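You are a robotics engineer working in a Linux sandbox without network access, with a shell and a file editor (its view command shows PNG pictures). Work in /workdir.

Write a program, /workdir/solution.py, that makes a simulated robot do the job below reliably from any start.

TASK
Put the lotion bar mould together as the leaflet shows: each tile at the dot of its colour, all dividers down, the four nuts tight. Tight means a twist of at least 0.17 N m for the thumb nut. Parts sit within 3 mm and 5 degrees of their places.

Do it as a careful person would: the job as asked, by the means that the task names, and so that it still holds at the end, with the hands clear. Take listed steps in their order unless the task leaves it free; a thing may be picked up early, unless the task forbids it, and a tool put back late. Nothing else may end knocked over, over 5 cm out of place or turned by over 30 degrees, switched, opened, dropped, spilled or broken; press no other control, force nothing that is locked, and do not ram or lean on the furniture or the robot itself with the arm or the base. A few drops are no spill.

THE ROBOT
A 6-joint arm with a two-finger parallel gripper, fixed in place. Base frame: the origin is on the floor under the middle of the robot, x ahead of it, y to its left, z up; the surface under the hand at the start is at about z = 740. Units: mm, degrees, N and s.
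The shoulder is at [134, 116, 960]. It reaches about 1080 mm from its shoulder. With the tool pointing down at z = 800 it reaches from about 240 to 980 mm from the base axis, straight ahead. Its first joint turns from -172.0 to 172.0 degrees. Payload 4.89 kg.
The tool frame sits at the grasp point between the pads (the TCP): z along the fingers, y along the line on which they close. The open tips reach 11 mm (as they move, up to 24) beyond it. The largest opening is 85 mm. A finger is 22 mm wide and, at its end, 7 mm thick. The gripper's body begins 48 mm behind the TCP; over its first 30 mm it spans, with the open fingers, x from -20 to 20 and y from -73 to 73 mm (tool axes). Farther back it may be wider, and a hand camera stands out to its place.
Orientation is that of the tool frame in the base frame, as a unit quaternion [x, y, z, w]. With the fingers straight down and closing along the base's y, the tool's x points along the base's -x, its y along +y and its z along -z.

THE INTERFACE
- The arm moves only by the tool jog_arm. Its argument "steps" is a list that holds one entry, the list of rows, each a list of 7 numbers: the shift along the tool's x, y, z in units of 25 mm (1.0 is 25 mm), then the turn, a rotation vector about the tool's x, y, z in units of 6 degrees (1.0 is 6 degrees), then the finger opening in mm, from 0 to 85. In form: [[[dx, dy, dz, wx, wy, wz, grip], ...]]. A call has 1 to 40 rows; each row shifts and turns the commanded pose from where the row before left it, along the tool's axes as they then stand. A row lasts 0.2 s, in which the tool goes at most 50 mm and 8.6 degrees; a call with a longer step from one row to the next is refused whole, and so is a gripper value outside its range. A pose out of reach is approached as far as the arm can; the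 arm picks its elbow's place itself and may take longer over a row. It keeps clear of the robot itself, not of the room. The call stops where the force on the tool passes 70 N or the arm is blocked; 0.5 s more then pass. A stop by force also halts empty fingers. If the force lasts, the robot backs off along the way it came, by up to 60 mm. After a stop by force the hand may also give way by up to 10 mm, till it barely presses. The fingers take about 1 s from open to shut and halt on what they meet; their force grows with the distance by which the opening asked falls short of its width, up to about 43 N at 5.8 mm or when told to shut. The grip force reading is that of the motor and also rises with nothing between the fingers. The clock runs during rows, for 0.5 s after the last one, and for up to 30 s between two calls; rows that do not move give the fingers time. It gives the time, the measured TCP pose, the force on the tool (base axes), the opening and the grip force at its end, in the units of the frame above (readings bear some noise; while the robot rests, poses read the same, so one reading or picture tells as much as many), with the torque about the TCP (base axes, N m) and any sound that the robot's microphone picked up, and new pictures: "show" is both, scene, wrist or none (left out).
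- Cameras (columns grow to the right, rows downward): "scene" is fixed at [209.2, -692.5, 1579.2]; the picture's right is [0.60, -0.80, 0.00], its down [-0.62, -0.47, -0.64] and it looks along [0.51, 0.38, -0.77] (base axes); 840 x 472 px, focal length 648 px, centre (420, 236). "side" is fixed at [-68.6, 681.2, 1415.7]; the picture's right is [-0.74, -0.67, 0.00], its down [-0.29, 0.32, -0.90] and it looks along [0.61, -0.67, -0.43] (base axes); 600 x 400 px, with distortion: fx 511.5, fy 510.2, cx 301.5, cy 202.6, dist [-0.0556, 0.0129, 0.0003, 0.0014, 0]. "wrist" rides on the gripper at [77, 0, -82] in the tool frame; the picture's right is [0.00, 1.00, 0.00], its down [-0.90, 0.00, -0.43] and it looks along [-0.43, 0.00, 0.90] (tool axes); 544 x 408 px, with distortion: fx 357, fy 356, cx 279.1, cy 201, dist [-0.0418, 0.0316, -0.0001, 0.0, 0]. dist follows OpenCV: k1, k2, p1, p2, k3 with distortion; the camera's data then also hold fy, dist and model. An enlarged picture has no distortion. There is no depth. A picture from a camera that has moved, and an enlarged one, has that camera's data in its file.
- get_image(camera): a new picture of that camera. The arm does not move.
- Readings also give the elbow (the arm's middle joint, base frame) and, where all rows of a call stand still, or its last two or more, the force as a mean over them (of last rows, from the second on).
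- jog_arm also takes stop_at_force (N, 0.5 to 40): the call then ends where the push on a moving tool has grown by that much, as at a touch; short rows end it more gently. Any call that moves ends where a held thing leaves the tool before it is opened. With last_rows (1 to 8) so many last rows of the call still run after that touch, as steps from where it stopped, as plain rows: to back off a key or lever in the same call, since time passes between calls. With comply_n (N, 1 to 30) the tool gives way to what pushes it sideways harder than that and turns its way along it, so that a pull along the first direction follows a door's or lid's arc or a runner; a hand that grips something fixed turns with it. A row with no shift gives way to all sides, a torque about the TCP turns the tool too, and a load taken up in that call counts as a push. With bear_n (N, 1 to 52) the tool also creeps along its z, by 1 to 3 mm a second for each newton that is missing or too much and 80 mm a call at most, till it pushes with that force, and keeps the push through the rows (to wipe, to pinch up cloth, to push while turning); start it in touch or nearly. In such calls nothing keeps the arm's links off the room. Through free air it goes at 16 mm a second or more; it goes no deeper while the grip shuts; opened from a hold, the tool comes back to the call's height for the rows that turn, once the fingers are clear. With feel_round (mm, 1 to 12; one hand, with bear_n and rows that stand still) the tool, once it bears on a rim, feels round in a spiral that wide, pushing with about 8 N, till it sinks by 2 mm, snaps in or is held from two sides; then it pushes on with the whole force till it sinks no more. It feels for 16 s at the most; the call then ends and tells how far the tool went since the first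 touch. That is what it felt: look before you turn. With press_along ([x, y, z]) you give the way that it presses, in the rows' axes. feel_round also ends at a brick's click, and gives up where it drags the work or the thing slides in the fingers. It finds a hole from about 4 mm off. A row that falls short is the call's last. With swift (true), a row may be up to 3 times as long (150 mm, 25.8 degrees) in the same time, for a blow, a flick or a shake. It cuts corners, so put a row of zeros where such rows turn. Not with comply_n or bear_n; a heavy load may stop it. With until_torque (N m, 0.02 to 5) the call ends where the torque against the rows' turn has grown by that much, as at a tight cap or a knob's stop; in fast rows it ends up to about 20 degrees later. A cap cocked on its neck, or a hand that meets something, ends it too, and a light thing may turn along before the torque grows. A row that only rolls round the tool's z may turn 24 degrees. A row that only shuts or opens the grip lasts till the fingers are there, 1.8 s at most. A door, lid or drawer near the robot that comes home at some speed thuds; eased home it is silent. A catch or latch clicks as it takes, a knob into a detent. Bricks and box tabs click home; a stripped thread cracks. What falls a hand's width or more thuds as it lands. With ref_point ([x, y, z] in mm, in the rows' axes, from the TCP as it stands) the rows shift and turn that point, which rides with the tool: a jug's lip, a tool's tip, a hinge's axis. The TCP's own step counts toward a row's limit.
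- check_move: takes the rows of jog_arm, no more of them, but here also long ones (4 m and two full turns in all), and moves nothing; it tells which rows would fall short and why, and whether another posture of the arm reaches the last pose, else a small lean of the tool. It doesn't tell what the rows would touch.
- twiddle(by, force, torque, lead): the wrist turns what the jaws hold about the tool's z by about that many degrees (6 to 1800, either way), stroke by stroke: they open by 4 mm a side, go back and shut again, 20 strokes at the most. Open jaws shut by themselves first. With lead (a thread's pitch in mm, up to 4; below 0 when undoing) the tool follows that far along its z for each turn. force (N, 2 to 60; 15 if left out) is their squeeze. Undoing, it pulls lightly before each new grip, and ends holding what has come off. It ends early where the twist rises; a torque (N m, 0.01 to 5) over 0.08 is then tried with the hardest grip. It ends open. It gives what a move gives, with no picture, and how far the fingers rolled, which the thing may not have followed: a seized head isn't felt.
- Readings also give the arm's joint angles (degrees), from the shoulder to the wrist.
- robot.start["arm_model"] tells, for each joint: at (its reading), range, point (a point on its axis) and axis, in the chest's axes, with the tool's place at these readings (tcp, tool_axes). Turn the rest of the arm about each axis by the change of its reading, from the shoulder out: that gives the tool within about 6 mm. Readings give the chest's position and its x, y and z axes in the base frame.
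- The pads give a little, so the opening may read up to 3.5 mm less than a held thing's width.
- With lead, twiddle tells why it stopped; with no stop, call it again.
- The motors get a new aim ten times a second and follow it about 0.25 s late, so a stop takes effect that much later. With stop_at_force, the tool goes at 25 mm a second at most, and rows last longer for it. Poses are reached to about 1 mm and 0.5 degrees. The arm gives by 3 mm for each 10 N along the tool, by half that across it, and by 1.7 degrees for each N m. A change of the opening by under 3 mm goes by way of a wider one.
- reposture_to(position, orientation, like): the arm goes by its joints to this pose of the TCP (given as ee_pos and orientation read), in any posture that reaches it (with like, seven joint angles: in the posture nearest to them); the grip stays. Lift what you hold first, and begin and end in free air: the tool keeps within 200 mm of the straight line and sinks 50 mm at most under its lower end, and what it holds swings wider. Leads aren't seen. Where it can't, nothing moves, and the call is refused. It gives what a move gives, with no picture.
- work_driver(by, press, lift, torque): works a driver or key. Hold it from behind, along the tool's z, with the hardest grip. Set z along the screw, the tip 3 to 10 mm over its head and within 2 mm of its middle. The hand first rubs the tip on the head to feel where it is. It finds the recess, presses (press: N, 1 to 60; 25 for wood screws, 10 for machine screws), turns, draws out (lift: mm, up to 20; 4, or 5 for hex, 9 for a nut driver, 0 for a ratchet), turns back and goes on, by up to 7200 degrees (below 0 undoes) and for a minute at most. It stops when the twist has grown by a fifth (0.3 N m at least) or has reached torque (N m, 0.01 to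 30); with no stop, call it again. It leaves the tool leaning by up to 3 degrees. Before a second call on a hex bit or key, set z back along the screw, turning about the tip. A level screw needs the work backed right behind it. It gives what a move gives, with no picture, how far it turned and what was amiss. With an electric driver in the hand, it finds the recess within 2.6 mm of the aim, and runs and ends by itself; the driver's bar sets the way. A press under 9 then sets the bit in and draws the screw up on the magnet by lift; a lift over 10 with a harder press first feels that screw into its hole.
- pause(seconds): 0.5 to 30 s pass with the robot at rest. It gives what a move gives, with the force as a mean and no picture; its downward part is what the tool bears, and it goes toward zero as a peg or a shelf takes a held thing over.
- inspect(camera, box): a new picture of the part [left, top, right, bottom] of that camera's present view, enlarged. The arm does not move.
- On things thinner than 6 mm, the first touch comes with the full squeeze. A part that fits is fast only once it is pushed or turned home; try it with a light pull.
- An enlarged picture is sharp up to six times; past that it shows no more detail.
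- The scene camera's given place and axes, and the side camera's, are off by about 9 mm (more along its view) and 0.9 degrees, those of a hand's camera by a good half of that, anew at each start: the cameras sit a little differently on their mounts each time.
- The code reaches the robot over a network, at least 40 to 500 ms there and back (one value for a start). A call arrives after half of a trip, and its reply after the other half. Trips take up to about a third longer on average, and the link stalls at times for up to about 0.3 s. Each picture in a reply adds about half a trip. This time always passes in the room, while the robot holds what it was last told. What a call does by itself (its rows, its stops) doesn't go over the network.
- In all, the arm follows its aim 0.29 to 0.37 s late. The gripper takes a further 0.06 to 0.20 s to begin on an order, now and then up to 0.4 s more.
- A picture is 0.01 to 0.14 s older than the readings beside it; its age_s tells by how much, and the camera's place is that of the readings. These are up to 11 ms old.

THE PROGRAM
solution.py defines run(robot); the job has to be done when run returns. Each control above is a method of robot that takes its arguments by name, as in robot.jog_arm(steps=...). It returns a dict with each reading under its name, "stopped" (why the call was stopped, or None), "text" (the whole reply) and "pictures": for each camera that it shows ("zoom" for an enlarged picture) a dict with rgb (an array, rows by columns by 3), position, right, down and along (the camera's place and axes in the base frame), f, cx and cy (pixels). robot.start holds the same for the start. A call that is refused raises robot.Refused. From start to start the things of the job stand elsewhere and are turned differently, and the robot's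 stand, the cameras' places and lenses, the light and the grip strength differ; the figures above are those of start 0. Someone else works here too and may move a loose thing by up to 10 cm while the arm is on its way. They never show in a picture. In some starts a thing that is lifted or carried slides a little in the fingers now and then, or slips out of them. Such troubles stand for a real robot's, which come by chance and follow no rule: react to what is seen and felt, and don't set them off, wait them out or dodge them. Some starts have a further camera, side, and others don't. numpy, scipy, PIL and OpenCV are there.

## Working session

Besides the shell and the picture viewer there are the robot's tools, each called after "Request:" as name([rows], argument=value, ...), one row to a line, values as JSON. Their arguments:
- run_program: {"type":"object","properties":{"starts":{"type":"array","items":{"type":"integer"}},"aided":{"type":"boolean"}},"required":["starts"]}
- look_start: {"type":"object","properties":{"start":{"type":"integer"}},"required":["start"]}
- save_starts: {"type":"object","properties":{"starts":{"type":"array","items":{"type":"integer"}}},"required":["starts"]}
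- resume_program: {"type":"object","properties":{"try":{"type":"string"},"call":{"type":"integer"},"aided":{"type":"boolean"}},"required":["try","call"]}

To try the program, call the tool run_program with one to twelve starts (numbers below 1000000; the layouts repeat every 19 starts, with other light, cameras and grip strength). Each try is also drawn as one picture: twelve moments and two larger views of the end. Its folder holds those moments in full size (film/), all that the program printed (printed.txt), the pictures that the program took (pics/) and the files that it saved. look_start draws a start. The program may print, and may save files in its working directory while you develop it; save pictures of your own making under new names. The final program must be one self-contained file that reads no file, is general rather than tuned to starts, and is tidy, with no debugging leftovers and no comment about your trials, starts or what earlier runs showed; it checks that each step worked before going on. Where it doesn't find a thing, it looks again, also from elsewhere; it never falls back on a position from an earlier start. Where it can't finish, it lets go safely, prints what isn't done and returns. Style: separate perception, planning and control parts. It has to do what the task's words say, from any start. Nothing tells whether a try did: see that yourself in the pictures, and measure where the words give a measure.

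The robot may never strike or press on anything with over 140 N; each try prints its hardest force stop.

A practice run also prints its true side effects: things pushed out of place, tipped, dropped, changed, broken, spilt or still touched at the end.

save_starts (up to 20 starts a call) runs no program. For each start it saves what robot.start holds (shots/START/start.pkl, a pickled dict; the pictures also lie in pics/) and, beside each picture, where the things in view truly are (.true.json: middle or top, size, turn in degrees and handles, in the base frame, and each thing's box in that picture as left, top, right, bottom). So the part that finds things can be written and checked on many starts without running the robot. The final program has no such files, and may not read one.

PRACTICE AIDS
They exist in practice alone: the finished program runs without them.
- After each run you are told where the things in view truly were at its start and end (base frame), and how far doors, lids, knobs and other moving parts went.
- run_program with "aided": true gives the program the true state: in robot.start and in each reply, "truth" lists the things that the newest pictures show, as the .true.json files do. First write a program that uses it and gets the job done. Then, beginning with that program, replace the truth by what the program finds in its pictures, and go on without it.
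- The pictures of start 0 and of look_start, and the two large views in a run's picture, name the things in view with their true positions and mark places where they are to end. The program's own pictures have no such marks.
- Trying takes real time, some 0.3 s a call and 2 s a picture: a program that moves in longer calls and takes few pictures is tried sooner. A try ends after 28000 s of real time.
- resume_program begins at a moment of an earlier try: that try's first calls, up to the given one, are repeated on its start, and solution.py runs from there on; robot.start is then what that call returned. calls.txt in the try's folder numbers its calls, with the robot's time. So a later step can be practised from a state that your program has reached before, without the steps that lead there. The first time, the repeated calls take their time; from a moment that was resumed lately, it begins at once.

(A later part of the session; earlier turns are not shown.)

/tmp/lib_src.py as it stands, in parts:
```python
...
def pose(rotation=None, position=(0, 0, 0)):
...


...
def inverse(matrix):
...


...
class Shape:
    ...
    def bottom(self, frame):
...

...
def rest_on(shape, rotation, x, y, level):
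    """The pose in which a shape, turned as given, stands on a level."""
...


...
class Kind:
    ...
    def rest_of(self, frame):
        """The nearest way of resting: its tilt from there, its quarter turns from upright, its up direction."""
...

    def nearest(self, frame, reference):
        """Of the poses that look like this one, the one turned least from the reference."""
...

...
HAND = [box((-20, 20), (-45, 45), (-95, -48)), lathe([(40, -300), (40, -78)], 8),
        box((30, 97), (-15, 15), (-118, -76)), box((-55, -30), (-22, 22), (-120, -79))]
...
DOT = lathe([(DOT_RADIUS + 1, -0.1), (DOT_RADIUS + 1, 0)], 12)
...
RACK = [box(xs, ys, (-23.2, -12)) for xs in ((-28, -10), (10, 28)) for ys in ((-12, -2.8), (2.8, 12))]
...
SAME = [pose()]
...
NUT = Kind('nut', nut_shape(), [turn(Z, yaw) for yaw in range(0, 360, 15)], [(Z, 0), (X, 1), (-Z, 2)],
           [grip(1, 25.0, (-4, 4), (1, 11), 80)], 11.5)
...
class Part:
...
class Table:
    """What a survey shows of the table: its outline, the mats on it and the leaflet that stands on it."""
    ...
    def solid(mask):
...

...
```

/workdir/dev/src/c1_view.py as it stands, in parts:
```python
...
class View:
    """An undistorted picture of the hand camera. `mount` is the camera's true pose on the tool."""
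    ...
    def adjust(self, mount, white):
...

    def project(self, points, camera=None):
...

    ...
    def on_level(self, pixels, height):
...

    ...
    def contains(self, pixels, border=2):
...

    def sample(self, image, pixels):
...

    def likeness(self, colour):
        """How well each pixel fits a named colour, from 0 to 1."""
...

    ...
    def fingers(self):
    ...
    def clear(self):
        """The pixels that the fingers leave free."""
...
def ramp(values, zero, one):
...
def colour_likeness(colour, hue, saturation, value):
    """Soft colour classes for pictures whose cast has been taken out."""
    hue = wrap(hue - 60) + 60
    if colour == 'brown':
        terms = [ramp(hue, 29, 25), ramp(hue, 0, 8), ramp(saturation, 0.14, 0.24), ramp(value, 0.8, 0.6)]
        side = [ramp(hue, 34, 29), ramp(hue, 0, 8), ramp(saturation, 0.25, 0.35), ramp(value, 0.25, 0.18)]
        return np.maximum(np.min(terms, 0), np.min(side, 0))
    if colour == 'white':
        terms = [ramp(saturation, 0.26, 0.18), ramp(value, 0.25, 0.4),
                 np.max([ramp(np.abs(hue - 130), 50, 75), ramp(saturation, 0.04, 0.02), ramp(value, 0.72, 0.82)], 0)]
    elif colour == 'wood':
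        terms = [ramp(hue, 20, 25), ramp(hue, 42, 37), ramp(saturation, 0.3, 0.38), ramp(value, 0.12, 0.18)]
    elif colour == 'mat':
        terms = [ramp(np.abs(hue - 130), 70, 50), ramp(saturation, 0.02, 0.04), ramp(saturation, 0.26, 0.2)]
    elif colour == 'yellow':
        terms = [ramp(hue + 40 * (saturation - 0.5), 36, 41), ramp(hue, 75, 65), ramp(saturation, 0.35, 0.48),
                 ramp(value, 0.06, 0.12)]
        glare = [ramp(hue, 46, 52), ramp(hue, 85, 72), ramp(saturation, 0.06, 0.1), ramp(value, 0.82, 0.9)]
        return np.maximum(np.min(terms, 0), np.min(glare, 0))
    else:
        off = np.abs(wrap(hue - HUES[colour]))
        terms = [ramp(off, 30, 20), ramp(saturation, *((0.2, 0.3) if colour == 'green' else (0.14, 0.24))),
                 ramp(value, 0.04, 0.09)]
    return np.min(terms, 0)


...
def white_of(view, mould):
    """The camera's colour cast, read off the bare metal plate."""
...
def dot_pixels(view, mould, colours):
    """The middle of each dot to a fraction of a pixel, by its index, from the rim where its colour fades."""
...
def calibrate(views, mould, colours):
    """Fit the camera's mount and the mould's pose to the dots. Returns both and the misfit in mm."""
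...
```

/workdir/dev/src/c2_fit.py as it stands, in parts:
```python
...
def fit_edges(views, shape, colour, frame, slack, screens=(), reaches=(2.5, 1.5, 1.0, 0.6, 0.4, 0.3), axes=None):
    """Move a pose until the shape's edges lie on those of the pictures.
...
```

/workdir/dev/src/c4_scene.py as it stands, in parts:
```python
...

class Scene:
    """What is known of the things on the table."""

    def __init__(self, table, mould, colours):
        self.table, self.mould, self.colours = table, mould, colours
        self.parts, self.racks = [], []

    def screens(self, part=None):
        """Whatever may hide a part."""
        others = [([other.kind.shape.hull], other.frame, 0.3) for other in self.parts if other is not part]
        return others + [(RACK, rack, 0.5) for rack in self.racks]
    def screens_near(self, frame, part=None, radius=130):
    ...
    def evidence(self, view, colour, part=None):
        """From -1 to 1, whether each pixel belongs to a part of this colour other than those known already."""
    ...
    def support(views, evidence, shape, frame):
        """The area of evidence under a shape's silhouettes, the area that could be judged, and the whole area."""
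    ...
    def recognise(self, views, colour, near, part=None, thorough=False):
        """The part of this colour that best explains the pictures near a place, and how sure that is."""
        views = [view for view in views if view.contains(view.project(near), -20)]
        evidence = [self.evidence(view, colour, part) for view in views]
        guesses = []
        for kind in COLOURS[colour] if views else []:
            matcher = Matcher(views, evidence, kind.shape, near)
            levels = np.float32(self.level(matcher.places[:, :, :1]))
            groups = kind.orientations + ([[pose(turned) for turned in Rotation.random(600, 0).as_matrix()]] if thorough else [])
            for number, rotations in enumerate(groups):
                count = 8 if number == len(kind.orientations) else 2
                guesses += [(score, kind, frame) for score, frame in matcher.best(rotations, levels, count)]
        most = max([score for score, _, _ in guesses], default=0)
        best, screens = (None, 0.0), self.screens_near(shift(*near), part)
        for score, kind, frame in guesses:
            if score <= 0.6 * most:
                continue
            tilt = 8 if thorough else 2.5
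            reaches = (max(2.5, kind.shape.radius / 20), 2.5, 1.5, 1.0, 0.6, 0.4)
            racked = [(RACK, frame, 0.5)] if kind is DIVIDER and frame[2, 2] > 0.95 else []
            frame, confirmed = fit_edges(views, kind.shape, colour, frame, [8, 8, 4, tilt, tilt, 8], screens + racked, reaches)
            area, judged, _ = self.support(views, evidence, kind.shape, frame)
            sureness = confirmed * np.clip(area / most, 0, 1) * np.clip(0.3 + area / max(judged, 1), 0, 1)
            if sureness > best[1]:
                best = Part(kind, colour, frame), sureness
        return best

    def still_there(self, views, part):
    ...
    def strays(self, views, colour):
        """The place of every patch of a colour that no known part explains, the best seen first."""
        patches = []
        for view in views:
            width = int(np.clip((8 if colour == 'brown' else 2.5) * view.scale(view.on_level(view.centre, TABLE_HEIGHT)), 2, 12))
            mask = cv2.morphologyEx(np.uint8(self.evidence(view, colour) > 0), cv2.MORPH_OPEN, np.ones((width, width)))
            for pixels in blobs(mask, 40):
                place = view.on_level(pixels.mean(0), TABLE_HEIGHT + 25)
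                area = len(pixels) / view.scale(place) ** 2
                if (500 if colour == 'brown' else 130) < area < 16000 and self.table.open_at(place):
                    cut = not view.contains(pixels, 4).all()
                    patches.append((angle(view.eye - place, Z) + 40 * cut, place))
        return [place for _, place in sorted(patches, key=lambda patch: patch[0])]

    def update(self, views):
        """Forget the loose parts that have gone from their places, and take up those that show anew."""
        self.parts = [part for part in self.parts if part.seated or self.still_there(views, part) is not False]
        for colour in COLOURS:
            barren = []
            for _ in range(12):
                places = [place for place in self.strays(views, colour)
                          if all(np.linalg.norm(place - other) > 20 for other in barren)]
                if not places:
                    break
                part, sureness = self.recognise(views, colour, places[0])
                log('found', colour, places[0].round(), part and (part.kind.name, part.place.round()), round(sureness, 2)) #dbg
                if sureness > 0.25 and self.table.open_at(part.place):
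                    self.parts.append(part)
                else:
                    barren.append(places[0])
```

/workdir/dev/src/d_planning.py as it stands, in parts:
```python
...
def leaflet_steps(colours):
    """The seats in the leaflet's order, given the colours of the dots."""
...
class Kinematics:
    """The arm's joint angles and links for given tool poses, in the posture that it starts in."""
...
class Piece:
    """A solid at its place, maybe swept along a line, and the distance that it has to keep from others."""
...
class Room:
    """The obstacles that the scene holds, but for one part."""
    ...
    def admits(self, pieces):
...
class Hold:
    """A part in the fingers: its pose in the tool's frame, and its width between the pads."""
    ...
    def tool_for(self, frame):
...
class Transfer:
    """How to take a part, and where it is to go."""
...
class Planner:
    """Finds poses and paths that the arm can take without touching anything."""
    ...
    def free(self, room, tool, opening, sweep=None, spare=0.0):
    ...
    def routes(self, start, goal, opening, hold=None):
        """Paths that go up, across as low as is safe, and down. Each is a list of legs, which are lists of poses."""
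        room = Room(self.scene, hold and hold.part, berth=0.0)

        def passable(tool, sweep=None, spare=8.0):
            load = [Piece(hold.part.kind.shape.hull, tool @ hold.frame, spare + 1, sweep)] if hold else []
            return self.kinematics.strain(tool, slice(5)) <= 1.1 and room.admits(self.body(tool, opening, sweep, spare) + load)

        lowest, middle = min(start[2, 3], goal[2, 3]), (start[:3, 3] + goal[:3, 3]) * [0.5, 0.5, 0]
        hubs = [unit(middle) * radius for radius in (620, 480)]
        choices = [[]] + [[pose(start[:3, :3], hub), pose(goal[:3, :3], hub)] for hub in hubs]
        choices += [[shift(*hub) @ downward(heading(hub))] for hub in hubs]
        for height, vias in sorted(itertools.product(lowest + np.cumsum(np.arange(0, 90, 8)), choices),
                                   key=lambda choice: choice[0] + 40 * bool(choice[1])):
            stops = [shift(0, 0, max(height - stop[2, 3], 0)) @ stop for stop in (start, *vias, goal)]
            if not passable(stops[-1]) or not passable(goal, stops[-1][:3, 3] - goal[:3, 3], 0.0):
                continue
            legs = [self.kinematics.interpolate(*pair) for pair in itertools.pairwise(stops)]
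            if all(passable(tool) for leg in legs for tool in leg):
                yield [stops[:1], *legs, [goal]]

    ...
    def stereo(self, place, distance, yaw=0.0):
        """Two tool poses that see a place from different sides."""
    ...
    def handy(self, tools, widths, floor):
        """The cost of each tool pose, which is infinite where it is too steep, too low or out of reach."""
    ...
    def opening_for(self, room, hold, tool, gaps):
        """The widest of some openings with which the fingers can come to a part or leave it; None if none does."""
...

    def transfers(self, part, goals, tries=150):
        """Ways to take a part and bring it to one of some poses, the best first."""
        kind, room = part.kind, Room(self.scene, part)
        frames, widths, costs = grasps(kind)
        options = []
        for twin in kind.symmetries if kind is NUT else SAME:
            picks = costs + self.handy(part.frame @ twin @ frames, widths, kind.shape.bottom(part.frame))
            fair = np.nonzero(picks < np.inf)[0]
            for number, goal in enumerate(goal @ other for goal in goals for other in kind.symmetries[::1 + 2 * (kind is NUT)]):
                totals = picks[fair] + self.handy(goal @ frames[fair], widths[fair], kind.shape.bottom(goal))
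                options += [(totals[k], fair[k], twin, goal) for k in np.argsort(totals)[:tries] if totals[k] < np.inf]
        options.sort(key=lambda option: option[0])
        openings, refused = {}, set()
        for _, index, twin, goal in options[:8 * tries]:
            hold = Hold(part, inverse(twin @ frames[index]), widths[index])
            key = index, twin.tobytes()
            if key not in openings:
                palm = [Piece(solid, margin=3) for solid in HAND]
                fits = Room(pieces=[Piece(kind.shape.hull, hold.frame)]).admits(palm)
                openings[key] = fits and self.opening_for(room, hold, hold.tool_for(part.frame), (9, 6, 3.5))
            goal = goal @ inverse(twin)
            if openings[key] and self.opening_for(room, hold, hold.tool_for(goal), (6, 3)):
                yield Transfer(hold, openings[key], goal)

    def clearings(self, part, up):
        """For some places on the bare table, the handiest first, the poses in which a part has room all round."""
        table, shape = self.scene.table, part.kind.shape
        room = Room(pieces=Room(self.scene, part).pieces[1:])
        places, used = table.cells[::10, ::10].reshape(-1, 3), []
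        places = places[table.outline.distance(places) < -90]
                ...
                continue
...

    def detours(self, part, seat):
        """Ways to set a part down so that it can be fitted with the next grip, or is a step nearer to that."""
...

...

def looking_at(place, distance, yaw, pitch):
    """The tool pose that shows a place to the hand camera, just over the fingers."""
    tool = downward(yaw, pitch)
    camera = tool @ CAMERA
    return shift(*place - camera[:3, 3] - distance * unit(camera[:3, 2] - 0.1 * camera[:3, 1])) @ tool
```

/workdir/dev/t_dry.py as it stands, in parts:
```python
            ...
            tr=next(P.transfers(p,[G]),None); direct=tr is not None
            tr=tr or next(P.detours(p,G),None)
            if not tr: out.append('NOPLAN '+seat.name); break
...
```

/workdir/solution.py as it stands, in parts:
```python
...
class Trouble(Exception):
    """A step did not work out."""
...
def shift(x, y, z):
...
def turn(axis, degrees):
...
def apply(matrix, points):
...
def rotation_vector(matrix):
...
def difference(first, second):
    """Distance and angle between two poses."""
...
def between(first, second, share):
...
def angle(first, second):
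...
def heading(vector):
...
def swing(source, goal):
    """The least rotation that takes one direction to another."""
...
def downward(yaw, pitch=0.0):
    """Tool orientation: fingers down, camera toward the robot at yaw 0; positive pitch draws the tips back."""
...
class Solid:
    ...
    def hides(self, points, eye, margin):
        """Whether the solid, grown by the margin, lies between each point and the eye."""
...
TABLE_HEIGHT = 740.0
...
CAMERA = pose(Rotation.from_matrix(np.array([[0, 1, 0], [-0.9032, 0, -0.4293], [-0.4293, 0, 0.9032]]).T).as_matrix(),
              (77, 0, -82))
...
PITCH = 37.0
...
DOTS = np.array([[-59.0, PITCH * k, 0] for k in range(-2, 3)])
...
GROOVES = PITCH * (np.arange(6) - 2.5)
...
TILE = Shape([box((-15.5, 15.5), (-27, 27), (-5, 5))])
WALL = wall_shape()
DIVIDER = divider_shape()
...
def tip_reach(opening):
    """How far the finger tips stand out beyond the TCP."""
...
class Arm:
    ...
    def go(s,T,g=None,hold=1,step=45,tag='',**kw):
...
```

```bash
cd /workdir/dev; python3 - <<'E'
p='/workdir/dev/src/d_planning.py'; s=open(p).read()
old=s[s.index("    def detours"):s.index("def looking_at")]
new='''    def detours(self, part, seat, most):
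        """Ways to set a part down, at most so many quarter turns from upright, from where it can be taken further."""
        for up, turns in part.kind.rests:
            for goals in itertools.islice(self.clearings(part, up), 4 if turns <= most else 0):
                found = list(itertools.islice(self.transfers(part, goals), 4))
                if not found:
                    break
                yield from (transfer for transfer in found if self.leads_on(part, transfer.goal, seat, turns))

    def leads_on(self, part, frame, seat, turns):
        """Whether a part could be brought nearer to its seat from some pose."""
        before, part.frame = part.frame, frame
        try:
            return any(self.detours(part, seat, turns - 1) if turns > 1 else self.transfers(part, [seat]))
        finally:
            part.frame = before


'''
s=s.replace(old,new)
old=s[s.index("        options = []\n        for twin"):s.index("    def clearings")]
new='''        twins = kind.symmetries if kind is NUT else SAME
        goals = [goal @ twin for goal in goals for twin in kind.symmetries[::6 if kind is NUT else 1]]
        picks = costs + [self.handy(part.frame @ twin @ frames, widths, kind.shape.bottom(part.frame)) for twin in twins]
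        fair = np.nonzero(picks.min(0) < np.inf)[0]
        places = [self.handy(goal @ frames[fair], widths[fair], kind.shape.bottom(goal)) for goal in goals]
        totals = picks[:, None, fair] + np.array(places)
        openings = {}
        for flat in np.argsort(totals, None)[:min(tries, np.isfinite(totals).sum())]:
            twin, goal, index = np.unravel_index(flat, totals.shape)
            hold = Hold(part, inverse(twins[twin] @ frames[fair[index]]), widths[fair[index]])
            if (twin, index) not in openings:
                fits = Room(pieces=[Piece(kind.shape.hull, hold.frame)]).admits(Piece(solid, margin=3) for solid in HAND)
                openings[twin, index] = fits and self.opening_for(room, hold, hold.tool_for(part.frame), (9, 6, 3.5))
            frame = goals[goal] @ inverse(twins[twin])
            if openings[twin, index] and self.opening_for(room, hold, hold.tool_for(frame), (6, 3)):
                yield Transfer(hold, openings[twin, index], frame)

'''
s=s.replace(old,new).replace("tries=150","tries=2500")
open(p,'w').write(s)
E
sed -i 's/next(P.detours(p,G),None)/next(P.detours(p,G,p.kind.rest_of(p.frame)[1]),None)/' t_dry.py
export OMP_NUM_THREADS=1; (timeout 500 python3 t_dry.py 5 3 6 8 > /tmp/a.txt 2>&1 &) ; timeout 500 python3 t_dry.py 16 14 12 15 17 > /tmp/b.txt 2>&1; sleep 10; cat /tmp/a.txt /tmp/b.txt | grep -E "wall|False|==|None|Err|line" | cut -c1-200
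```

```text
== 5 19s
far wall False w32.5 o44.5 tip[ 0. -3.  0.] lean 2 0 J7 [71. 42.] [(0, 930), (0, 979), (0, 819), (0, 847)] [ 382. -158.  750.] 4.4s
far wall False w32.5 o50.5 tip[-0.5  0.5 -0. ] lean 45 45 J7 [ 19. 138.] [(0, 930), (0, 979), (0, 802), (0, 932)] [ 422. -158.  860.] 0.8s
far wall True w20.0 o38.0 tip[-5.1  0.   5.1] lean 45 45 J7 [   8. -146.] [(2, 960), (0, 1089), (0, 917), (0, 890)] [ 620. -198.  764.] 2.2s
near wall True w20.0 o38.0 tip[-0.  0.  1.] lean 1 0 J7 [-110.   53.] [(0, 937), (0, 985), (0, 831), (0, 845)] [ 544. -198.  764.] 0.5s
== 3 9s
== 6 10s
== 8 10s
near wall True w20.0 o38.0 tip[-0.  0.  1.] lean 4 0 J7 [ 7. 63.] [(0, 947), (0, 996), (0, 841), (1, 845)] [544. -99. 764.] 1.0s
== 16 14s
far wall True w20.0 o38.0 tip[-35.   0.   1.] lean 3 0 J7 [  13. -117.] [(0, 974), (0, 990), (0, 838), (2, 938)] [ 721. -147.  764.] 3.2s
near wall True w20.0 o38.0 tip[-0.  0.  1.] lean 0 0 J7 [-11.  63.] [(0, 946), (0, 995), (0, 840), (0, 845)] [ 645. -147.  764.] 0.3s
== 14 12s
near wall True w20.0 o38.0 tip[10.  0. -1.] lean 0 0 J7 [124.  54.] [(0, 937), (0, 968), (0, 829), (2, 833)] [ 644. -248.  764.] 1.1s
nut 3 False w25.0 o43.0 tip[-2.7  0.   2.7] lean 45 45 J7 [ 5. 11.] [(0, 869), (0, 883), (0, 802), (0, 813)] [ 482. -168.  752.] 1.4s
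== 12 9s
far wall True w20.0 o38.0 tip[0. 0. 1.] lean 1 0 J7 [-78.  58.] [(0, 937), (0, 986), (0, 831), (2, 859)] [ 620. -199.  764.] 1.1s
== 15 12s
far wall True w20.0 o38.0 tip[50.  0.  1.] lean 3 0 J7 [-1. 64.] [(0, 974), (0, 990), (0, 839), (1, 843)] [ 671. -197.  764.] 2.3s
== 17 9s
```

```bash
cd /workdir/dev; python3 - <<'E'
p='/workdir/dev/src/c4_scene.py'; s=open(p).read()
s=s.replace("""        if colour == 'white':
            known |=""","""        if colour == 'white':
            image = np.maximum(image, 1.25 * view.likeness('shaded') - 1)
            known |=""")
s=s.replace("np.uint8(self.evidence(view, colour) > 0), cv2.MORPH_OPEN","np.uint8(self.evidence(view, colour) > 0.3), cv2.MORPH_OPEN")
s=s.replace("""            area, judged, _ = self.support(views, evidence, kind.shape, frame)
            sureness = confirmed * np.clip(area / most, 0, 1) * np.clip(0.3 + area / max(judged, 1), 0, 1)
            if sureness > best[1]:
                best = Part(kind, colour, frame), sureness
        return best
""",'''            if kind is TILE and not thorough:
                frame, confirmed = fit_edges(views, kind.shape, colour, frame, [4, 4, 5, 10, 10, 3], screens)
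            area, judged, _ = self.support(views, evidence, kind.shape, frame)
            sureness = confirmed * np.clip(area / most, 0, 1) * np.clip(0.3 + area / max(judged, 1), 0, 1)
            sureness *= 0.9 ** bool(kind.rest_of(frame)[1] and kind is not TILE)
            if sureness > best[1]:
                best = Part(kind, colour, self.settled(kind, face_up(views, frame) if kind is TILE else frame)), sureness
        return best

    def settled(self, kind, frame):
        """A pose laid exactly on the table or mat, if it is nearly so."""
        tilt, _, up = kind.rest_of(frame)
        level = self.level(apply(frame, 0.7 * kind.shape.corners)).max()
        if np.radians(tilt) * kind.shape.radius > 1.5 and tilt > 0.8 or abs(kind.shape.bottom(frame) - level) > 2.5:
            return frame
        return rest_on(kind.shape, swing(frame[:3, :3] @ up, Z) @ pose(frame[:3, :3]), *frame[:2, 3], level)

    def loose(self, kind=None, colour=None):
        return [part for part in self.parts if not part.seated and kind in (None, part.kind) and colour in (None, part.colour)]

    def note_rack(self, part):
        """A divider that stands upright on a mat stands in a rack, which stays there."""
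        if part.kind is DIVIDER and part.frame[2, 2] > 0.98 and self.table.level(part.place) > TABLE_HEIGHT:
            self.racks = [rack for rack in self.racks if np.linalg.norm(rack[:3, 3] - part.place) > 25] + [part.frame]
''')
s=s.replace("""                    self.parts.append(part)
""","""                    self.parts.append(part)
                    self.note_rack(part)
""")
s+='''
    def review(self, views, target):
        """Measure a part and its neighbours anew in close views. Returns whether the part was found again."""
        near = target.place
        for part in sorted(self.loose(), key=lambda part: part is target):
            corners = apply(part.frame, part.kind.shape.corners)
            whole = all(view.contains(view.project(corners)).all() for view in views)
            if part is not target and not (whole and np.linalg.norm(part.place - near) < 70 + part.kind.shape.radius):
                continue
            found, sureness = self.recognise(views, part.colour, part.place, part)
            if part is target and sureness < 0.45:
                found, sureness = max((found, sureness), self.recognise(views, part.colour, near, part, True),
                                      key=lambda result: result[1])
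            log('  review', part is target, part.colour, part.place.round(1), found and (found.kind.name, found.place.round(1), np.round(found.kind.rest_of(found.frame)[:2], 1)), round(sureness, 2)) #dbg
            if sureness > 0.3 and found.kind is part.kind:
                part.frame = found.frame
                self.note_rack(part)
            elif part is target:
                self.parts.remove(part)
        self.update(views)
        return target in self.parts and np.linalg.norm(target.place - near) < 25

    def track(self, views, screens=()):
        """Correct the mould's pose by those of its dots that show. Returns how many did."""
        screens, pairs = [*self.screens(), *screens], []
        for view in views:
            for index, pixel in dot_pixels(view, self.mould, self.colours).items():
                rim = apply(self.mould, DOT.corners + DOTS[index] + 0.3 * Z)
                if not any(solid.hides(apply(inverse(frame), rim), apply(inverse(frame), view.eye), margin).any()
                           for solids, frame, margin in [view.fingers(), *screens] for solid in solids):
                    pairs.append((DOTS[index], apply(inverse(self.mould), view.on_level(pixel, self.mould[2, 3]))))
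        if len(pairs) < 2:
            return len(pairs)
        model, seen = np.moveaxis(pairs, 1, 0)
        yaw = -np.degrees(np.polyfit(model[:, 1], seen[:, 0], 1)[0]) if np.ptp(model[:, 1]) > 2.5 * PITCH else 0
        rotation = turn(Z, yaw if abs(yaw) > 0.5 else 0)
        moved = self.mould @ shift(*np.median(seen - apply(rotation, model), 0)) @ rotation
        log('  track', len(pairs), (inverse(self.mould) @ moved)[:2, 3].round(2), round(yaw, 2), np.ptp(seen - model, axis=0)[:2].round(2)) #dbg
        self.move_mould(moved)
        return len(pairs)

    def move_mould(self, frame):
        for part in self.parts:
            part.frame = frame @ inverse(self.mould) @ part.frame if part.seated else part.frame
        self.mould = frame
'''
s=s.replace('''

class Scene:''','''

def stamp_contrast(view, frame):
    """How much lighter the lightest parts of a tile's upper face are than its margin."""
    def lightness(xs, ys):
        points = apply(frame, [(x, y, 5.4) for x in xs for y in ys])
        return view.sample(view.rgb, view.project(points)).min(1)

    margin = np.median(lightness((-13, 13), range(-24, 25, 3)))
    return np.percentile(lightness(range(-8, 9), range(-18, 19)), 90) / max(margin, 0.01) - 1


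def face_up(views, frame):
    """Of the two ways round that a tile's outline allows, the one with the stamp where the pictures show it."""
    sides = [(angle(view.eye - frame[:3, 3], side[:3, 2]), number, view, side) for number, view in enumerate(views)
             for side in (frame, frame @ turn(Y, 180))]
    _, _, view, side = min(sides, key=lambda entry: entry[:2])
    log('  stamp', round(stamp_contrast(view, side), 2)) #dbg
    return side if stamp_contrast(view, side) > 0.08 else side @ turn(Y, 180)


class Scene:''')
open(p,'w').write(s)

p='/workdir/dev/src/c1_view.py'; s=open(p).read()
s=s.replace("""    elif colour == 'wood':""","""    elif colour == 'shaded':
        terms = [ramp(saturation, 0.35, 0.29), ramp(value, 0.1, 0.16), ramp(hue, 10, 20), ramp(hue, 70, 55)]
    elif colour == 'wood':""")
open(p,'w').write(s)

p='/workdir/dev/src/c2_fit.py'; s=open(p).read()
s+='''

def fit_in_hand(view, part, expected, screens=()):
    """The pose of a held part in the tool's frame, and how sure that is. It can only slide and turn between the pads."""
    shape = part.kind.shape

    def fit(start, slack, reaches):
        frame, confirmed = fit_edges([view], shape, part.colour, view.tool @ start, slack, screens, reaches, view.tool)
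        return inverse(view.tool) @ frame, confirmed

    firm = fit(expected, [1.0, 0.5, 0.4, 0.3, 0.5, 0.3], (1.5, 1.0, 0.6, 0.4, 0.3))
    starts = [expected]
    if firm[1] < 0.55:
        starts += [shift(x, 0, z) @ turn(Y, pitch) @ expected
                   for x, z, pitch in itertools.product((0, -5, 5), (0, 5, 10), (0, -12, 12))]
    slid = max((fit(start, [4, 0.5, 4, 0.5, 6, 0.5], (2.5, 1.5, 1.0, 0.6, 0.4, 0.3)) for start in starts),
               key=lambda result: result[1])
    for name, result in (('firm', firm), ('slid', slid)): log('  in hand', name, (result[0][:3, 3] - expected[:3, 3]).round(2), rotation_vector(result[0] @ inverse(expected)).round(2), round(result[1], 2)) #dbg
    return slid if slid[1] > firm[1] + 0.05 else firm
'''
open(p,'w').write(s)

p='/workdir/dev/src/d_planning.py'; s=open(p).read()
s=s.replace("""            if not passable(stops[-1]) or not passable(goal""","""            if not passable(stops[0]) or not passable(stops[-1]) or not passable(goal""")
s=s.replace('''    def detours(''','''    def set_downs(self, hold):
        """Poses on the bare table in which a part can be let go as it is held."""
        kind, room = hold.part.kind, Room(self.scene, hold.part)
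        for up, _ in kind.rests:
            for goals in itertools.islice(self.clearings(hold.part, up), 3):
                goals = [goal @ twin for goal in goals for twin in kind.symmetries]
                tools = np.array([hold.tool_for(goal) for goal in goals])
                costs = self.handy(tools, np.full(len(tools), hold.width), TABLE_HEIGHT)
                yield from (goals[index] for index in np.argsort(costs)[:np.isfinite(costs).sum()]
                            if self.opening_for(room, hold, tools[index], (6, 3)))

    def detours(''')
open(p,'w').write(s)
E
cat > src/e_control.py <<'E'


# ======================================================================================================
# Control
# ======================================================================================================

class Arm:
    """Moves the tool and the fingers, and keeps track of where they are."""

    def __init__(self, robot):
        self.robot, self.reply = robot, robot.start
        self.bias = np.zeros(3)         # from the tool's reading to its place by the hand camera's data
        self.aim, self.grip = self.tool, 85.0

    @property
    def tool(self):
        return pose(Rotation.from_quat(self.reply['orientation']).as_matrix(), self.reply['ee_pos'] + self.bias)

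    @property
    def width(self):
        return self.reply['gripper_width']

    def call(self, name, **arguments):
        try:
            return getattr(self.robot, name)(**arguments)
        except self.robot.Refused as refusal:
            raise Trouble(f'{name} was refused: {refusal}') from refusal

    def rows(self, poses):
        steps = [inverse(first) @ second for first, second in itertools.pairwise([self.aim, *poses])]
        return [[*map(float, step[:3, 3] / 25), *map(float, rotation_vector(step) / 6), float(self.grip)] for step in steps]

    def jog(self, poses, step=40.0, **options):
        """Go through some poses in steps of at most a given length. Returns why that ended early, or None."""
        path = []
        for first, second in itertools.pairwise([self.aim, *poses]):
            length, degrees = difference(first, second)
            count = int(max(length / step, degrees / 8)) + 1
            path += [between(first, second, share) for share in np.arange(1, count + 1) / count]
        for begin in range(0, len(path), 40):
            chunk = path[begin:begin + 40]
            self.reply = self.call('jog_arm', steps=[self.rows(chunk)], **options)
            stopped = self.reply['stopped'] or ('out of reach' if 'short by' in self.reply['text'] else None)
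            log('    jog', len(chunk), chunk[-1][:3, 3].round(1), 'err', (self.tool - chunk[-1])[:3, 3].round(1), round(difference(self.tool, chunk[-1])[1], 1), 'F', self.reply['wrist_force'], 'w', self.width, 't', self.reply['time_s'], options or '', (stopped or '')[:110], [line[:200] for line in self.reply['text'].split('\n') if 'sound' in line or 'short' in line or 'went' in line] or '') #dbg
            if stopped or 'bear_n' in options:
                self.aim = self.tool
                return stopped
            self.aim = between(chunk[-1], self.tool, 0.2)
        return None

    def move(self, poses, step=40.0):
        """Go through some poses in free air and come to rest."""
        stopped = self.jog([*poses, poses[-1], poses[-1]], step)
        if stopped:
            raise Trouble(f'a move ended early: {stopped}')

    def can_follow(self, poses):
        stride = max(len(poses) // 30, 1) + 1
        reply = self.call('check_move', steps=[self.rows(poses[::-stride][::-1])])
        if 'would fall short' in reply: log('    check', reply['text'][:200]) #dbg
        return 'would fall short' not in reply

    def touch(self, goal, force, step):
        """Go straight toward a pose until something is felt. Returns whether something was."""
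        stopped = self.jog([goal], step, stop_at_force=force)
        if stopped and 'force' not in stopped:
            raise Trouble(f'a move ended early: {stopped}')
        return bool(stopped)

    def settle(self, goal):
        """Come to a pose exactly, always from the same side so that the joints' friction acts alike."""
        for _ in range(4):
            self.move([shift(1.5, 1.5, 5) @ goal, shift(0, 0, 3) @ goal, goal], 5.0)
            self.aim = self.tool
            length, degrees = difference(self.tool, goal)
            if length < 0.35 and degrees < 0.25:
                break

    def bear(self, force, seconds, **options):
        """Push straight down with a given force."""
        down = [float(value) for value in -self.tool[2, :3]]
        self.jog([self.aim] * int(5 * seconds), bear_n=force, press_along=down, **options)

    def set_grip(self, opening):
        self.grip = opening
        self.jog([self.aim] * 3)

    def twiddle(self, degrees, torque):
        """Turn what is between the fingers. Returns whether the twist rose to the torque."""
        self.reply = self.call('twiddle', by=degrees, force=15, torque=torque, lead=float(np.sign(degrees)))
        self.aim, self.grip = self.tool, self.width
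        log('    twiddle', self.tool[:3, 3].round(1), 'w', self.width, 't', self.reply['time_s'], self.reply['text'].split('\n')[12:]) #dbg
        return 'rose to the torque' in (self.reply['stopped'] or '')

    def picture(self, zoom=1.0):
        """A picture of the middle of the hand camera's view."""
        middle = np.array([272, 204])
        frame = [*map(float, middle - middle / zoom), *map(float, middle + middle / zoom)]
        return self.call('inspect', camera='wrist', box=frame)['pictures']['zoom']

    def correct(self, tool):
        """Take over the tool's place from a picture's data."""
        change = tool[:3, 3] - self.tool[:3, 3]
        self.bias, self.aim = self.bias + change, shift(*change) @ self.aim
E
cat > src/f_task.py <<'E'


# ======================================================================================================
# The job
# ======================================================================================================

class Scout:
    """Takes the hand camera to where it can see, and keeps the scene up to date."""
    SURVEY = [(210, -370, -20, -15), (-90, -370, 0, 15), (-90, 0, 0, 15), (210, 0, 0, -5), (-90, 380, 0, 15), (280, 380, 10, -5)]
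    CALIBRATION = [(330, 0, 10, 2.5), (240, 0, 30, 1.8), (300, 75, 15, 1.8), (240, 0, -25, 1.8), (175, 0, 5, 1.2),
                   (300, -75, 15, 1.8), (250, -40, -15, 1.8)]

    def __init__(self, arm, planner):
        self.arm, self.planner = arm, planner
        self.mount, self.white, self.scene = CAMERA, (1, 1, 1), None

    def travel(self, goal, opening=None, hold=None):
        """Go to a pose by a path that is clear."""
        arm = self.arm
        for legs in itertools.islice(self.planner.routes(arm.tool, goal, opening or arm.width, hold), 4):
            poses = [tool for leg in legs for tool in [*leg, leg[-1]]]
            if arm.can_follow(poses):
                arm.grip = opening or arm.grip
                arm.move(poses, 22.0 if hold else 40.0)
                return
        raise Trouble('no clear path was found')

    def snap(self, zoom=1.0):
        picture = self.arm.picture(zoom)
        view = View(picture, self.mount, self.white, self.arm.width)
        self.arm.correct(view.tool)
        keep(picture, self) #dbg
        return view

    def view_from(self, tool, zoom=1.0):
        self.travel(tool, 85.0)
        return self.snap(zoom)

    def find_mould(self):
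        """The mould's rough pose and its dots' colours."""
        for pitch, radius, bearing in itertools.product((10, -5), (560, 440), (-20, 10, -50, 40)):
            view = self.view_from(turn(Z, bearing) @ shift(radius, 0, 1130) @ downward(-bearing / 2, pitch))
            found = find_mould(view, TABLE_HEIGHT + 8)
            if found:
                self.white = white_of(view, found[0])
                return found
        raise Trouble('the mould base was not found')

    def survey_views(self, mould, aside=0.0):
        views = []
        for x, y, yaw, pitch in self.SURVEY:
            tools = [looking_at(mould[:3, 3] + (x, y, 0), 480, yaw + aside, pitch - less, 0.0) for less in range(0, 30, 3)]
            views += [self.view_from(tool) for tool in tools if self.planner.free(Room(self.scene), tool, 85)][:1] if False else []
            tool = next((tool for tool in tools if self.planner.free(Room(self.scene), tool, 85)), None)
            if tool is not None:
                views.append(self.view_from(tool))
        return views

    def explore(self):
        """Find the mould, measure the camera's mount on it, and take stock of the table."""
        mould, colours = self.find_mould()
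        views = self.survey_views(mould)
        self.scene = self.planner.scene = Scene(Table(views, mould), mould, colours)
        close = []
        for distance, yaw, pitch, zoom in self.CALIBRATION:
            tool = looking_at(apply(mould, DOTS[2]), distance, heading(mould[:3, 0]) + yaw, pitch, 0.0)
            if self.planner.free(Room(self.scene), tool, 85):
                close.append(self.view_from(tool, zoom))
        self.mount, self.scene.mould, misfit = calibrate(close, mould, colours)
        log('calibrated', len(close), self.scene.mould[:3, 3].round(2), round(heading(self.scene.mould[:3, 0]), 2), round(misfit, 3), colours) #dbg
        if misfit > 0.6:
            raise Trouble('the hand camera could not be calibrated')
        for view in views:
            view.adjust(self.mount, self.white)
        self.scene.table = Table(views, self.scene.mould)
        self.scene.update(views)

    def survey(self, aside):
        """Look over the whole table again, from other directions."""
        views = self.survey_views(self.scene.mould, aside)
        self.scene.update(views)

    def look_at(self, place, distance, aside=0.0):
        return [self.view_from(tool) for tool in self.planner.stereo(place, distance, aside)]

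    def look_at_part(self, kind, place, aside=0.0):
        return self.look_at(place, 210 + kind.shape.radius, aside)

    def locate(self, seat, attempt):
        """A loose part for a seat, measured from close by."""
        for search in range(attempt, attempt + 8):
            aside = (0, 25, -25)[search % 3]
            parts = self.scene.loose(seat.kind, seat.colour)
            if not parts:
                self.survey(aside)
                continue
            part = min(parts, key=lambda part: np.linalg.norm(part.place - self.scene.mould[:3, 3]))
            if self.scene.review(self.look_at_part(part.kind, part.place, aside), part):
                return part
        raise Trouble(f'no {seat.colour} {seat.kind.name} was found')

    def check(self, seat, part, aside=0.0):
        """Whether a part is seen to sit in its seat."""
        scene, kind = self.scene, seat.kind
        views = self.look_at_part(kind, apply(scene.mould, seat.frame[:3, 3]), aside)
        part.seated, part.frame = True, scene.mould @ seat.frame
        scene.track(views)
        due = scene.mould @ seat.frame
        frame, confirmed = fit_edges(views, kind.shape, part.colour, due, [2, 2, 3, 2, 2, 2], scene.screens_near(due, part))
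        length, degrees = difference(due, frame if kind is not NUT else pose(due[:3, :3], frame[:3, 3]))
        log('  check', seat.name, (inverse(scene.mould) @ frame - seat.frame)[:3, 3].round(2), rotation_vector(frame @ inverse(due)).round(2), round(confirmed, 2)) #dbg
        part.frame, part.seated = frame, confirmed > 0.3 and length < 2.0 and degrees < 3.5
        return part.seated


class Assembler:
    """Takes the parts to their seats, one after the other."""
    ATTEMPTS = 7
    TORQUE = 0.25
    THREAD = 6.4        # how far above its seat a nut meets the thread

    def __init__(self, robot):
        self.arm = Arm(robot)
        self.planner = Planner(Kinematics(robot.start))
        self.scout = Scout(self.arm, self.planner)
        self.seats, self.hold = [], None

    @property
    def scene(self):
        return self.scout.scene

    def assemble(self):
        self.scout.explore()
        self.seats = leaflet_steps(self.scene.colours)
        for seat in self.seats:
            self.fill(seat)

    def fill(self, seat):
        for attempt in range(self.ATTEMPTS):
            log('==', seat.name, attempt) #dbg
            try:
                part = self.fetch(seat, attempt)
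                self.insert(seat)
                if seat.kind is NUT:
                    self.tighten(seat)
                self.let_go()
                if self.scout.check(seat, part) or self.scout.check(seat, part, 30):
                    seat.part = part
                    return
                raise Trouble('it does not sit right')
            except Trouble as trouble:
                print(f'{seat.name}: {trouble}')
                log('!!', trouble) #dbg
                self.recover()
        raise Trouble(f'the {seat.name} could not be fitted')

    def goal_of(self, seat):
        """Where a part is to be let go. A divider follows the grooves as the walls stand."""
        frame = self.scene.mould @ seat.frame
        if seat.kind is DIVIDER:
            walls = [other.part.frame for other in self.seats if other.kind is WALL]
            far, near = (apply(wall, apply(inverse(wall), frame[:3, 3]).round(1) * 0 + [
                GROOVES[np.abs(GROOVES - apply(inverse(wall), frame[:3, 3])[0]).argmin()], 5, 0]) for wall in walls)
            frame = shift(*(far + near)[:2] / 2, frame[2, 3]) @ turn(Z, heading(far - near))
        return shift(0, 0, self.THREAD * (seat.kind is NUT)) @ frame

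    def fetch(self, seat, attempt):
        """Get a part for a seat into the fingers so that it can be fitted, setting it down on the way if need be."""
        for _ in range(5):
            part, goal = self.scout.locate(seat, attempt), self.goal_of(seat)
            transfer = next(self.planner.transfers(part, [goal]), None)
            if transfer:
                self.pick(transfer)
                self.carry(transfer.goal, seat.kind.entry + 12)
                return part
            tilt, turns, _ = part.kind.rest_of(part.frame)
            transfer = next(self.planner.detours(part, goal, 2 if tilt > 20 else turns), None)
            if not transfer:
                raise Trouble('there is no way to take hold of it')
            self.pick(transfer)
            self.set_down(transfer.goal)
        raise Trouble('it could not be turned upright')

    def pick(self, transfer):
        arm, hold, part = self.arm, transfer.hold, transfer.hold.part
        back = shift(0, 0, -self.planner.APPROACH)
        log('  pick', part.place.round(1), 'w', hold.width, transfer.opening, inverse(hold.frame)[:3, 3].round(1), 'lean', round(angle(hold.tool_for(part.frame)[:3, 2], -Z)), 'to', transfer.goal[:3, 3].round()) #dbg
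        self.scout.travel(hold.tool_for(part.frame) @ back, transfer.opening)
        racks = [(RACK, rack, 0.5) for rack in self.scene.racks]
        frame, confirmed = fit_edges([self.scout.snap()], part.kind.shape, part.colour, part.frame,
                                     [1.5, 1.5, 0.2, 0.1, 0.1, 2], self.scene.screens_near(part.frame, part))
        log('  before', (frame - part.frame)[:3, 3].round(2), rotation_vector(frame @ inverse(part.frame)).round(2), round(confirmed, 2)) #dbg
        if confirmed < 0.3 or np.linalg.norm(frame[:3, 3] - part.place) > 3:
            raise Trouble('it is no longer where it was seen')
        part.frame = frame if part.kind is not NUT else pose(part.frame[:3, :3], frame[:3, 3])
        tool = hold.tool_for(part.frame)
        arm.aim = arm.tool
        if arm.touch(tool @ shift(0, 0, -35), 8, 5.0) or arm.touch(tool, 8, 4.0):
            raise Trouble('the fingers met something on the way to it')
        arm.set_grip(0.0)
        if not -4 < arm.width - hold.width < 2 or arm.width < 2.5:
            raise Trouble('the fingers did not shut on it as planned')
        error = apply(inverse(arm.tool), tool[:3, 3])
        hold.frame = shift(error[0], 0, error[2]) @ hold.frame
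        self.hold = hold
        if arm.touch(shift(0, 0, 16) @ arm.aim, 30, 5.0):
            raise Trouble('it does not come free')

    def still_held(self):
        return self.arm.width > max(self.hold.width - 5, 2.5)

    def carry(self, goal, height):
        """Bring the held part to some height over a pose."""
        self.scout.travel(shift(0, 0, height) @ self.hold.tool_for(goal), hold=self.hold)
        if not self.still_held():
            raise Trouble('it slipped out of the fingers')

    def measure_hold(self):
        """Take a picture and see in it how the part sits in the fingers."""
        hold, view = self.hold, self.scout.snap()
        frame, confirmed = fit_in_hand(view, hold.part, hold.frame)
        if confirmed < 0.3:
            raise Trouble('it was not made out in the fingers')
        hold.frame = frame
        hold.part.frame = view.tool @ frame
        return view

    def aim_at(self, seat):
        """The tool pose that puts the held part in its seat, by one picture of the part and the mould."""
        scene, hold = self.scene, self.hold
        view = self.measure_hold()
        scene.track([view])
        for wall in [other.part for other in self.seats if other.kind is WALL and seat.kind is DIVIDER]:
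            frame, confirmed = fit_edges([view], WALL.shape, wall.colour, wall.frame, [0.5, 0.5, 0.01, 0.01, 0.01, 0.2],
                                         scene.screens_near(wall.frame, wall), (1.0, 0.6, 0.4, 0.3))
            log('  wall', (frame - wall.frame)[:3, 3].round(2), rotation_vector(frame @ inverse(wall.frame)).round(2), round(confirmed, 2)) #dbg
            wall.frame = frame if confirmed > 0.4 else wall.frame
        tool = hold.tool_for(seat.kind.nearest(self.goal_of(seat), hold.part.frame))
        if not self.planner.opening_for(Room(scene, hold.part), hold, tool, (6, 3)):
            raise Trouble('it has shifted too far in the fingers')
        return tool

    def insert(self, seat):
        """Lower the held part into its seat, feeling for the way in where it catches."""
        arm, entry = self.arm, seat.kind.entry
        for _ in range(3):
            tool = self.aim_at(seat)
            arm.settle(shift(0, 0, entry + 3) @ tool)
            for remedy in ({'feel_round': 3}, {'comply_n': 2}, None):
                arm.touch(shift(0, 0, tool[2, 3] - arm.aim[2, 3] - 5) @ arm.aim, 6, 1.5)
                left = arm.tool[2, 3] - tool[2, 3]
                log('  left', round(left, 2), (arm.tool - tool)[:2, 3].round(2)) #dbg
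                if left < 2.0 and self.still_held():
                    return
                if remedy:
                    arm.bear(8, 2, **remedy)
                    if arm.tool[2, 3] - tool[2, 3] < 2.0 and self.still_held():
                        return
            arm.touch(shift(0, 0, entry + 12 - left) @ arm.aim, 30, 5.0)
            if not self.still_held():
                raise Trouble('it slipped out of the fingers')
        raise Trouble('it does not go in')

    def tighten(self, seat):
        """Spin the nut down its stud until the twist rises."""
        arm, nut = self.arm, self.hold.part
        stud = apply(self.scene.mould, seat.frame[:3, 3])
        tips = stud[2] + 4.5 + tip_reach(self.hold.width)
        if angle(arm.tool[:3, 2], -Z) > 3:
            self.let_go()
            above = shift(*stud[:2], tips + 35) @ downward(heading(stud))
            self.scout.travel(above, 40.0)
            arm.settle(above)
            if arm.touch(shift(0, 0, -31) @ above, 8, 4.0):
                raise Trouble('the fingers met something on the way to it')
        self.hold, nut.frame = None, self.goal_of(seat)
        for _ in range(6):
            if arm.twiddle(1800, self.TORQUE):
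                return
            if 'nothing' in arm.reply['text']:
                raise Trouble('the nut came off its stud')
            arm.move([pose((swing(arm.tool[:3, 2], -Z) @ arm.tool)[:3, :3], (*stud[:2], tips + 1.5))])
        raise Trouble('the nut does not get tight')

    def set_down(self, goal):
        arm, hold = self.arm, self.hold
        self.carry(goal, 20)
        self.measure_hold()
        tool = hold.tool_for(goal)
        arm.settle(shift(0, 0, 8) @ tool)
        arm.touch(shift(0, 0, -8) @ tool, 3, 1.0)
        self.let_go()

    def let_go(self):
        """Open the fingers a little and draw them back."""
        arm, hold = self.arm, self.hold
        if hold:
            hold.part.frame = arm.tool @ hold.frame
            room = Room(self.scene, hold.part)
            arm.set_grip(self.planner.opening_for(room, hold, shift(0, 0, 2) @ arm.tool, (6, 3)) or hold.width + 6)
        elif arm.grip < arm.width - 1:
            arm.set_grip(min(arm.width + 10, 85.0))
        self.hold = None
        arm.touch(arm.aim @ shift(0, 0, -25), 20, 5.0)
        arm.move([arm.aim @ shift(0, 0, 25 - self.planner.APPROACH)])

    def recover(self):
        """Get the hand empty and clear after a step that went wrong."""
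        if self.hold and self.still_held():
            try:
                self.set_down(next(self.planner.set_downs(self.hold)))
                return
            except (Trouble, StopIteration):
                if self.hold and self.still_held():
                    self.arm.touch(shift(0, 0, -250) @ self.arm.aim, 3, 2.5)
                    self.let_go()
                    return
        if self.hold:
            place = self.arm.tool[:3, 3] * [1, 1, 0] + TABLE_HEIGHT * Z
            self.scene.parts.remove(self.hold.part)
            self.hold = None
            self.let_go()
            self.scene.update(self.scout.look_at(place, 380))
        else:
            self.let_go()

    def withdraw(self):
        """Raise the empty hand well clear of the mould."""
        if self.scene:
            bearing = heading(self.scene.mould[:3, 3])
            self.scout.travel(turn(Z, bearing) @ shift(480, 0, 1050) @ downward(0), 85.0)


def run(robot):
    assembler = Assembler(robot)
    try:
        assembler.assemble()
    except Trouble as trouble:
        print(f'Stopped: {trouble}.')
    assembler.withdraw()
    undone = [seat.name for seat in assembler.seats if not seat.part]
    print('Not done: ' + (', '.join(undone) or 'everything') if undone or not assembler.seats else 'The mould is assembled.')
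E
python3 - <<'E'
p='/workdir/dev/src/d_planning.py'; s=open(p).read()
s=s.replace('''def looking_at(place, distance, yaw, pitch):
    """The tool pose that shows a place to the hand camera, just over the fingers."""''','''def looking_at(place, distance, yaw, pitch, above=0.1):
    """The tool pose that shows a place to the hand camera, a little above the picture's middle and the fingers."""''').replace("0.1 * camera[:3, 1]","above * camera[:3, 1]")
open(p,'w').write(s)
p='/workdir/dev/src/f_task.py'; s=open(p).read()
s=s.replace("""            views += [self.view_from(tool) for tool in tools if self.planner.free(Room(self.scene), tool, 85)][:1] if False else []
""","").replace("""        racks = [(RACK, rack, 0.5) for rack in self.scene.racks]
""","")
s=s.replace("""            far, near = (apply(wall, apply(inverse(wall), frame[:3, 3]).round(1) * 0 + [
                GROOVES[np.abs(GROOVES - apply(inverse(wall), frame[:3, 3])[0]).argmin()], 5, 0]) for wall in walls)
""","""            far, near = (min(apply(wall, [(x, 5, 0) for x in GROOVES]), key=lambda groove: np.linalg.norm(groove - frame[:3, 3]))
                         for wall in walls)
""")
open(p,'w').write(s)
E
cat > dbg.py <<'E'


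import json, pickle, time, traceback
np.set_printoptions(precision=2, suppress=True, linewidth=250, legacy='1.25')
_N = [0]
def log(*a):
    with open('log.txt', 'a') as f: print(*a, file=f)
def keep(picture, scout):
    _N[0] += 1; name = 'p%03d' % _N[0]
    cv2.imwrite(name + '.png', np.ascontiguousarray(picture['rgb'][:, :, ::-1]))
    d = {k: (v.tolist() if hasattr(v, 'tolist') else v) for k, v in picture.items() if k != 'rgb'}
    s = scout.scene
    d.update(w=scout.arm.width, mount=scout.mount.tolist(), white=list(map(float, scout.white)))
    if s: d.update(mould=s.mould.tolist(), colours=s.colours, racks=[r.tolist() for r in s.racks], parts=[(p.kind.name, p.colour, p.frame.tolist(), bool(p.seated)) for p in s.parts])
    json.dump(d, open(name + '.json', 'w')); log('   ', name, 'bias', scout.arm.bias.round(2))
_run = run
def run(robot):
    t = time.time()
    try: _run(robot)
    except Exception: log(traceback.format_exc()); print(traceback.format_exc()[-700:])
    log('wall time', round(time.time() - t), 'cpu', round(time.process_time()))
E
cat > build.sh <<'E'
#!/bin/sh
cd /workdir/dev
if [ "$1" = final ]; then cat src/*.py | grep -v '#dbg$' > ../solution.py; else cat src/*.py dbg.py > ../solution.py; fi
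python3 -m py_compile ../solution.py && rm -rf ../__pycache__ && wc -l ../solution.py
E
chmod +x build.sh; ./build.sh
```

```text
1717 ../solution.py
```

Request:
run_program(starts=[39])

```text
start 39: the program ran to its end; ended at 1799 s after 590 calls; force stops 0; side effects: none; picture: runs/014_start39/film.png
truly, at the start (base frame, mm): mould base middle [583.0, -298.0, 766.0], turned -90.0 degrees; purple stamp tile middle [533.0, -503.0, 754.0], turned -90.0 degrees; yellow stamp tile middle [533.0, -578.0, 754.0], turned -90.0 degrees; blue stamp tile middle [533.0, -653.0, 754.0], turned -90.0 degrees; green stamp tile middle [608.0, -538.0, 754.0], turned -90.0 degrees; pink stamp tile middle [608.0, -618.0, 754.0], turned -90.0 degrees; grooved wall middle [623.0, -92.0, 765.0], turned 0.0 degrees; grooved wall middle [623.0, -27.0, 765.0], turned 0.0 degrees; divider plate middle [698.0, -483.0, 772.0], turned -90.0 degrees; divider plate middle [698.0, -521.0, 772.0], turned -90.0 degrees; divider plate middle [698.0, -559.0, 772.0], turned -90.0 degrees; divider plate middle [698.0, -597.0, 772.0], turned -90.0 degrees; divider plate middle [698.0, -635.0, 772.0], turned -90.0 degrees; divider plate middle [698.0, -673.0, 772.0], turned -90.0 degrees; thumb nut middle [345.0, -143.0, 753.0], turned -159.0 degrees; thumb nut middle [593.0, 52.0, 762.0], turned 180.0 degrees
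truly, at the end (base frame, mm): mould base middle [582.0, -297.0, 766.0], turned -90.0 degrees; purple stamp tile middle [582.0, -334.0, 753.0], turned -90.0 degrees; yellow stamp tile middle [583.0, -223.0, 753.0], turned -90.0 degrees; blue stamp tile middle [582.0, -371.0, 753.0], turned -90.0 degrees; green stamp tile middle [582.0, -297.0, 753.0], turned -89.0 degrees; pink stamp tile middle [582.0, -260.0, 753.0], turned -90.0 degrees; grooved wall middle [621.0, -296.0, 764.0], turned 90.0 degrees; grooved wall middle [544.0, -297.0, 764.0], turned -90.0 degrees; divider plate middle [582.0, -389.0, 771.0], turned -90.0 degrees; divider plate middle [583.0, -352.0, 771.0], turned -90.0 degrees; divider plate middle [582.0, -315.0, 771.0], turned -90.0 degrees; divider plate middle [583.0, -278.0, 771.0], turned -90.0 degrees; divider plate middle [584.0, -241.0, 771.0], turned -89.0 degrees; divider plate middle [584.0, -205.0, 771.0], turned -89.0 degrees; thumb nut middle [543.0, -406.0, 794.0], turned 150.0 degrees; thumb nut middle [622.0, -188.0, 794.0], turned 174.0 degrees
The mould is assembled.
```

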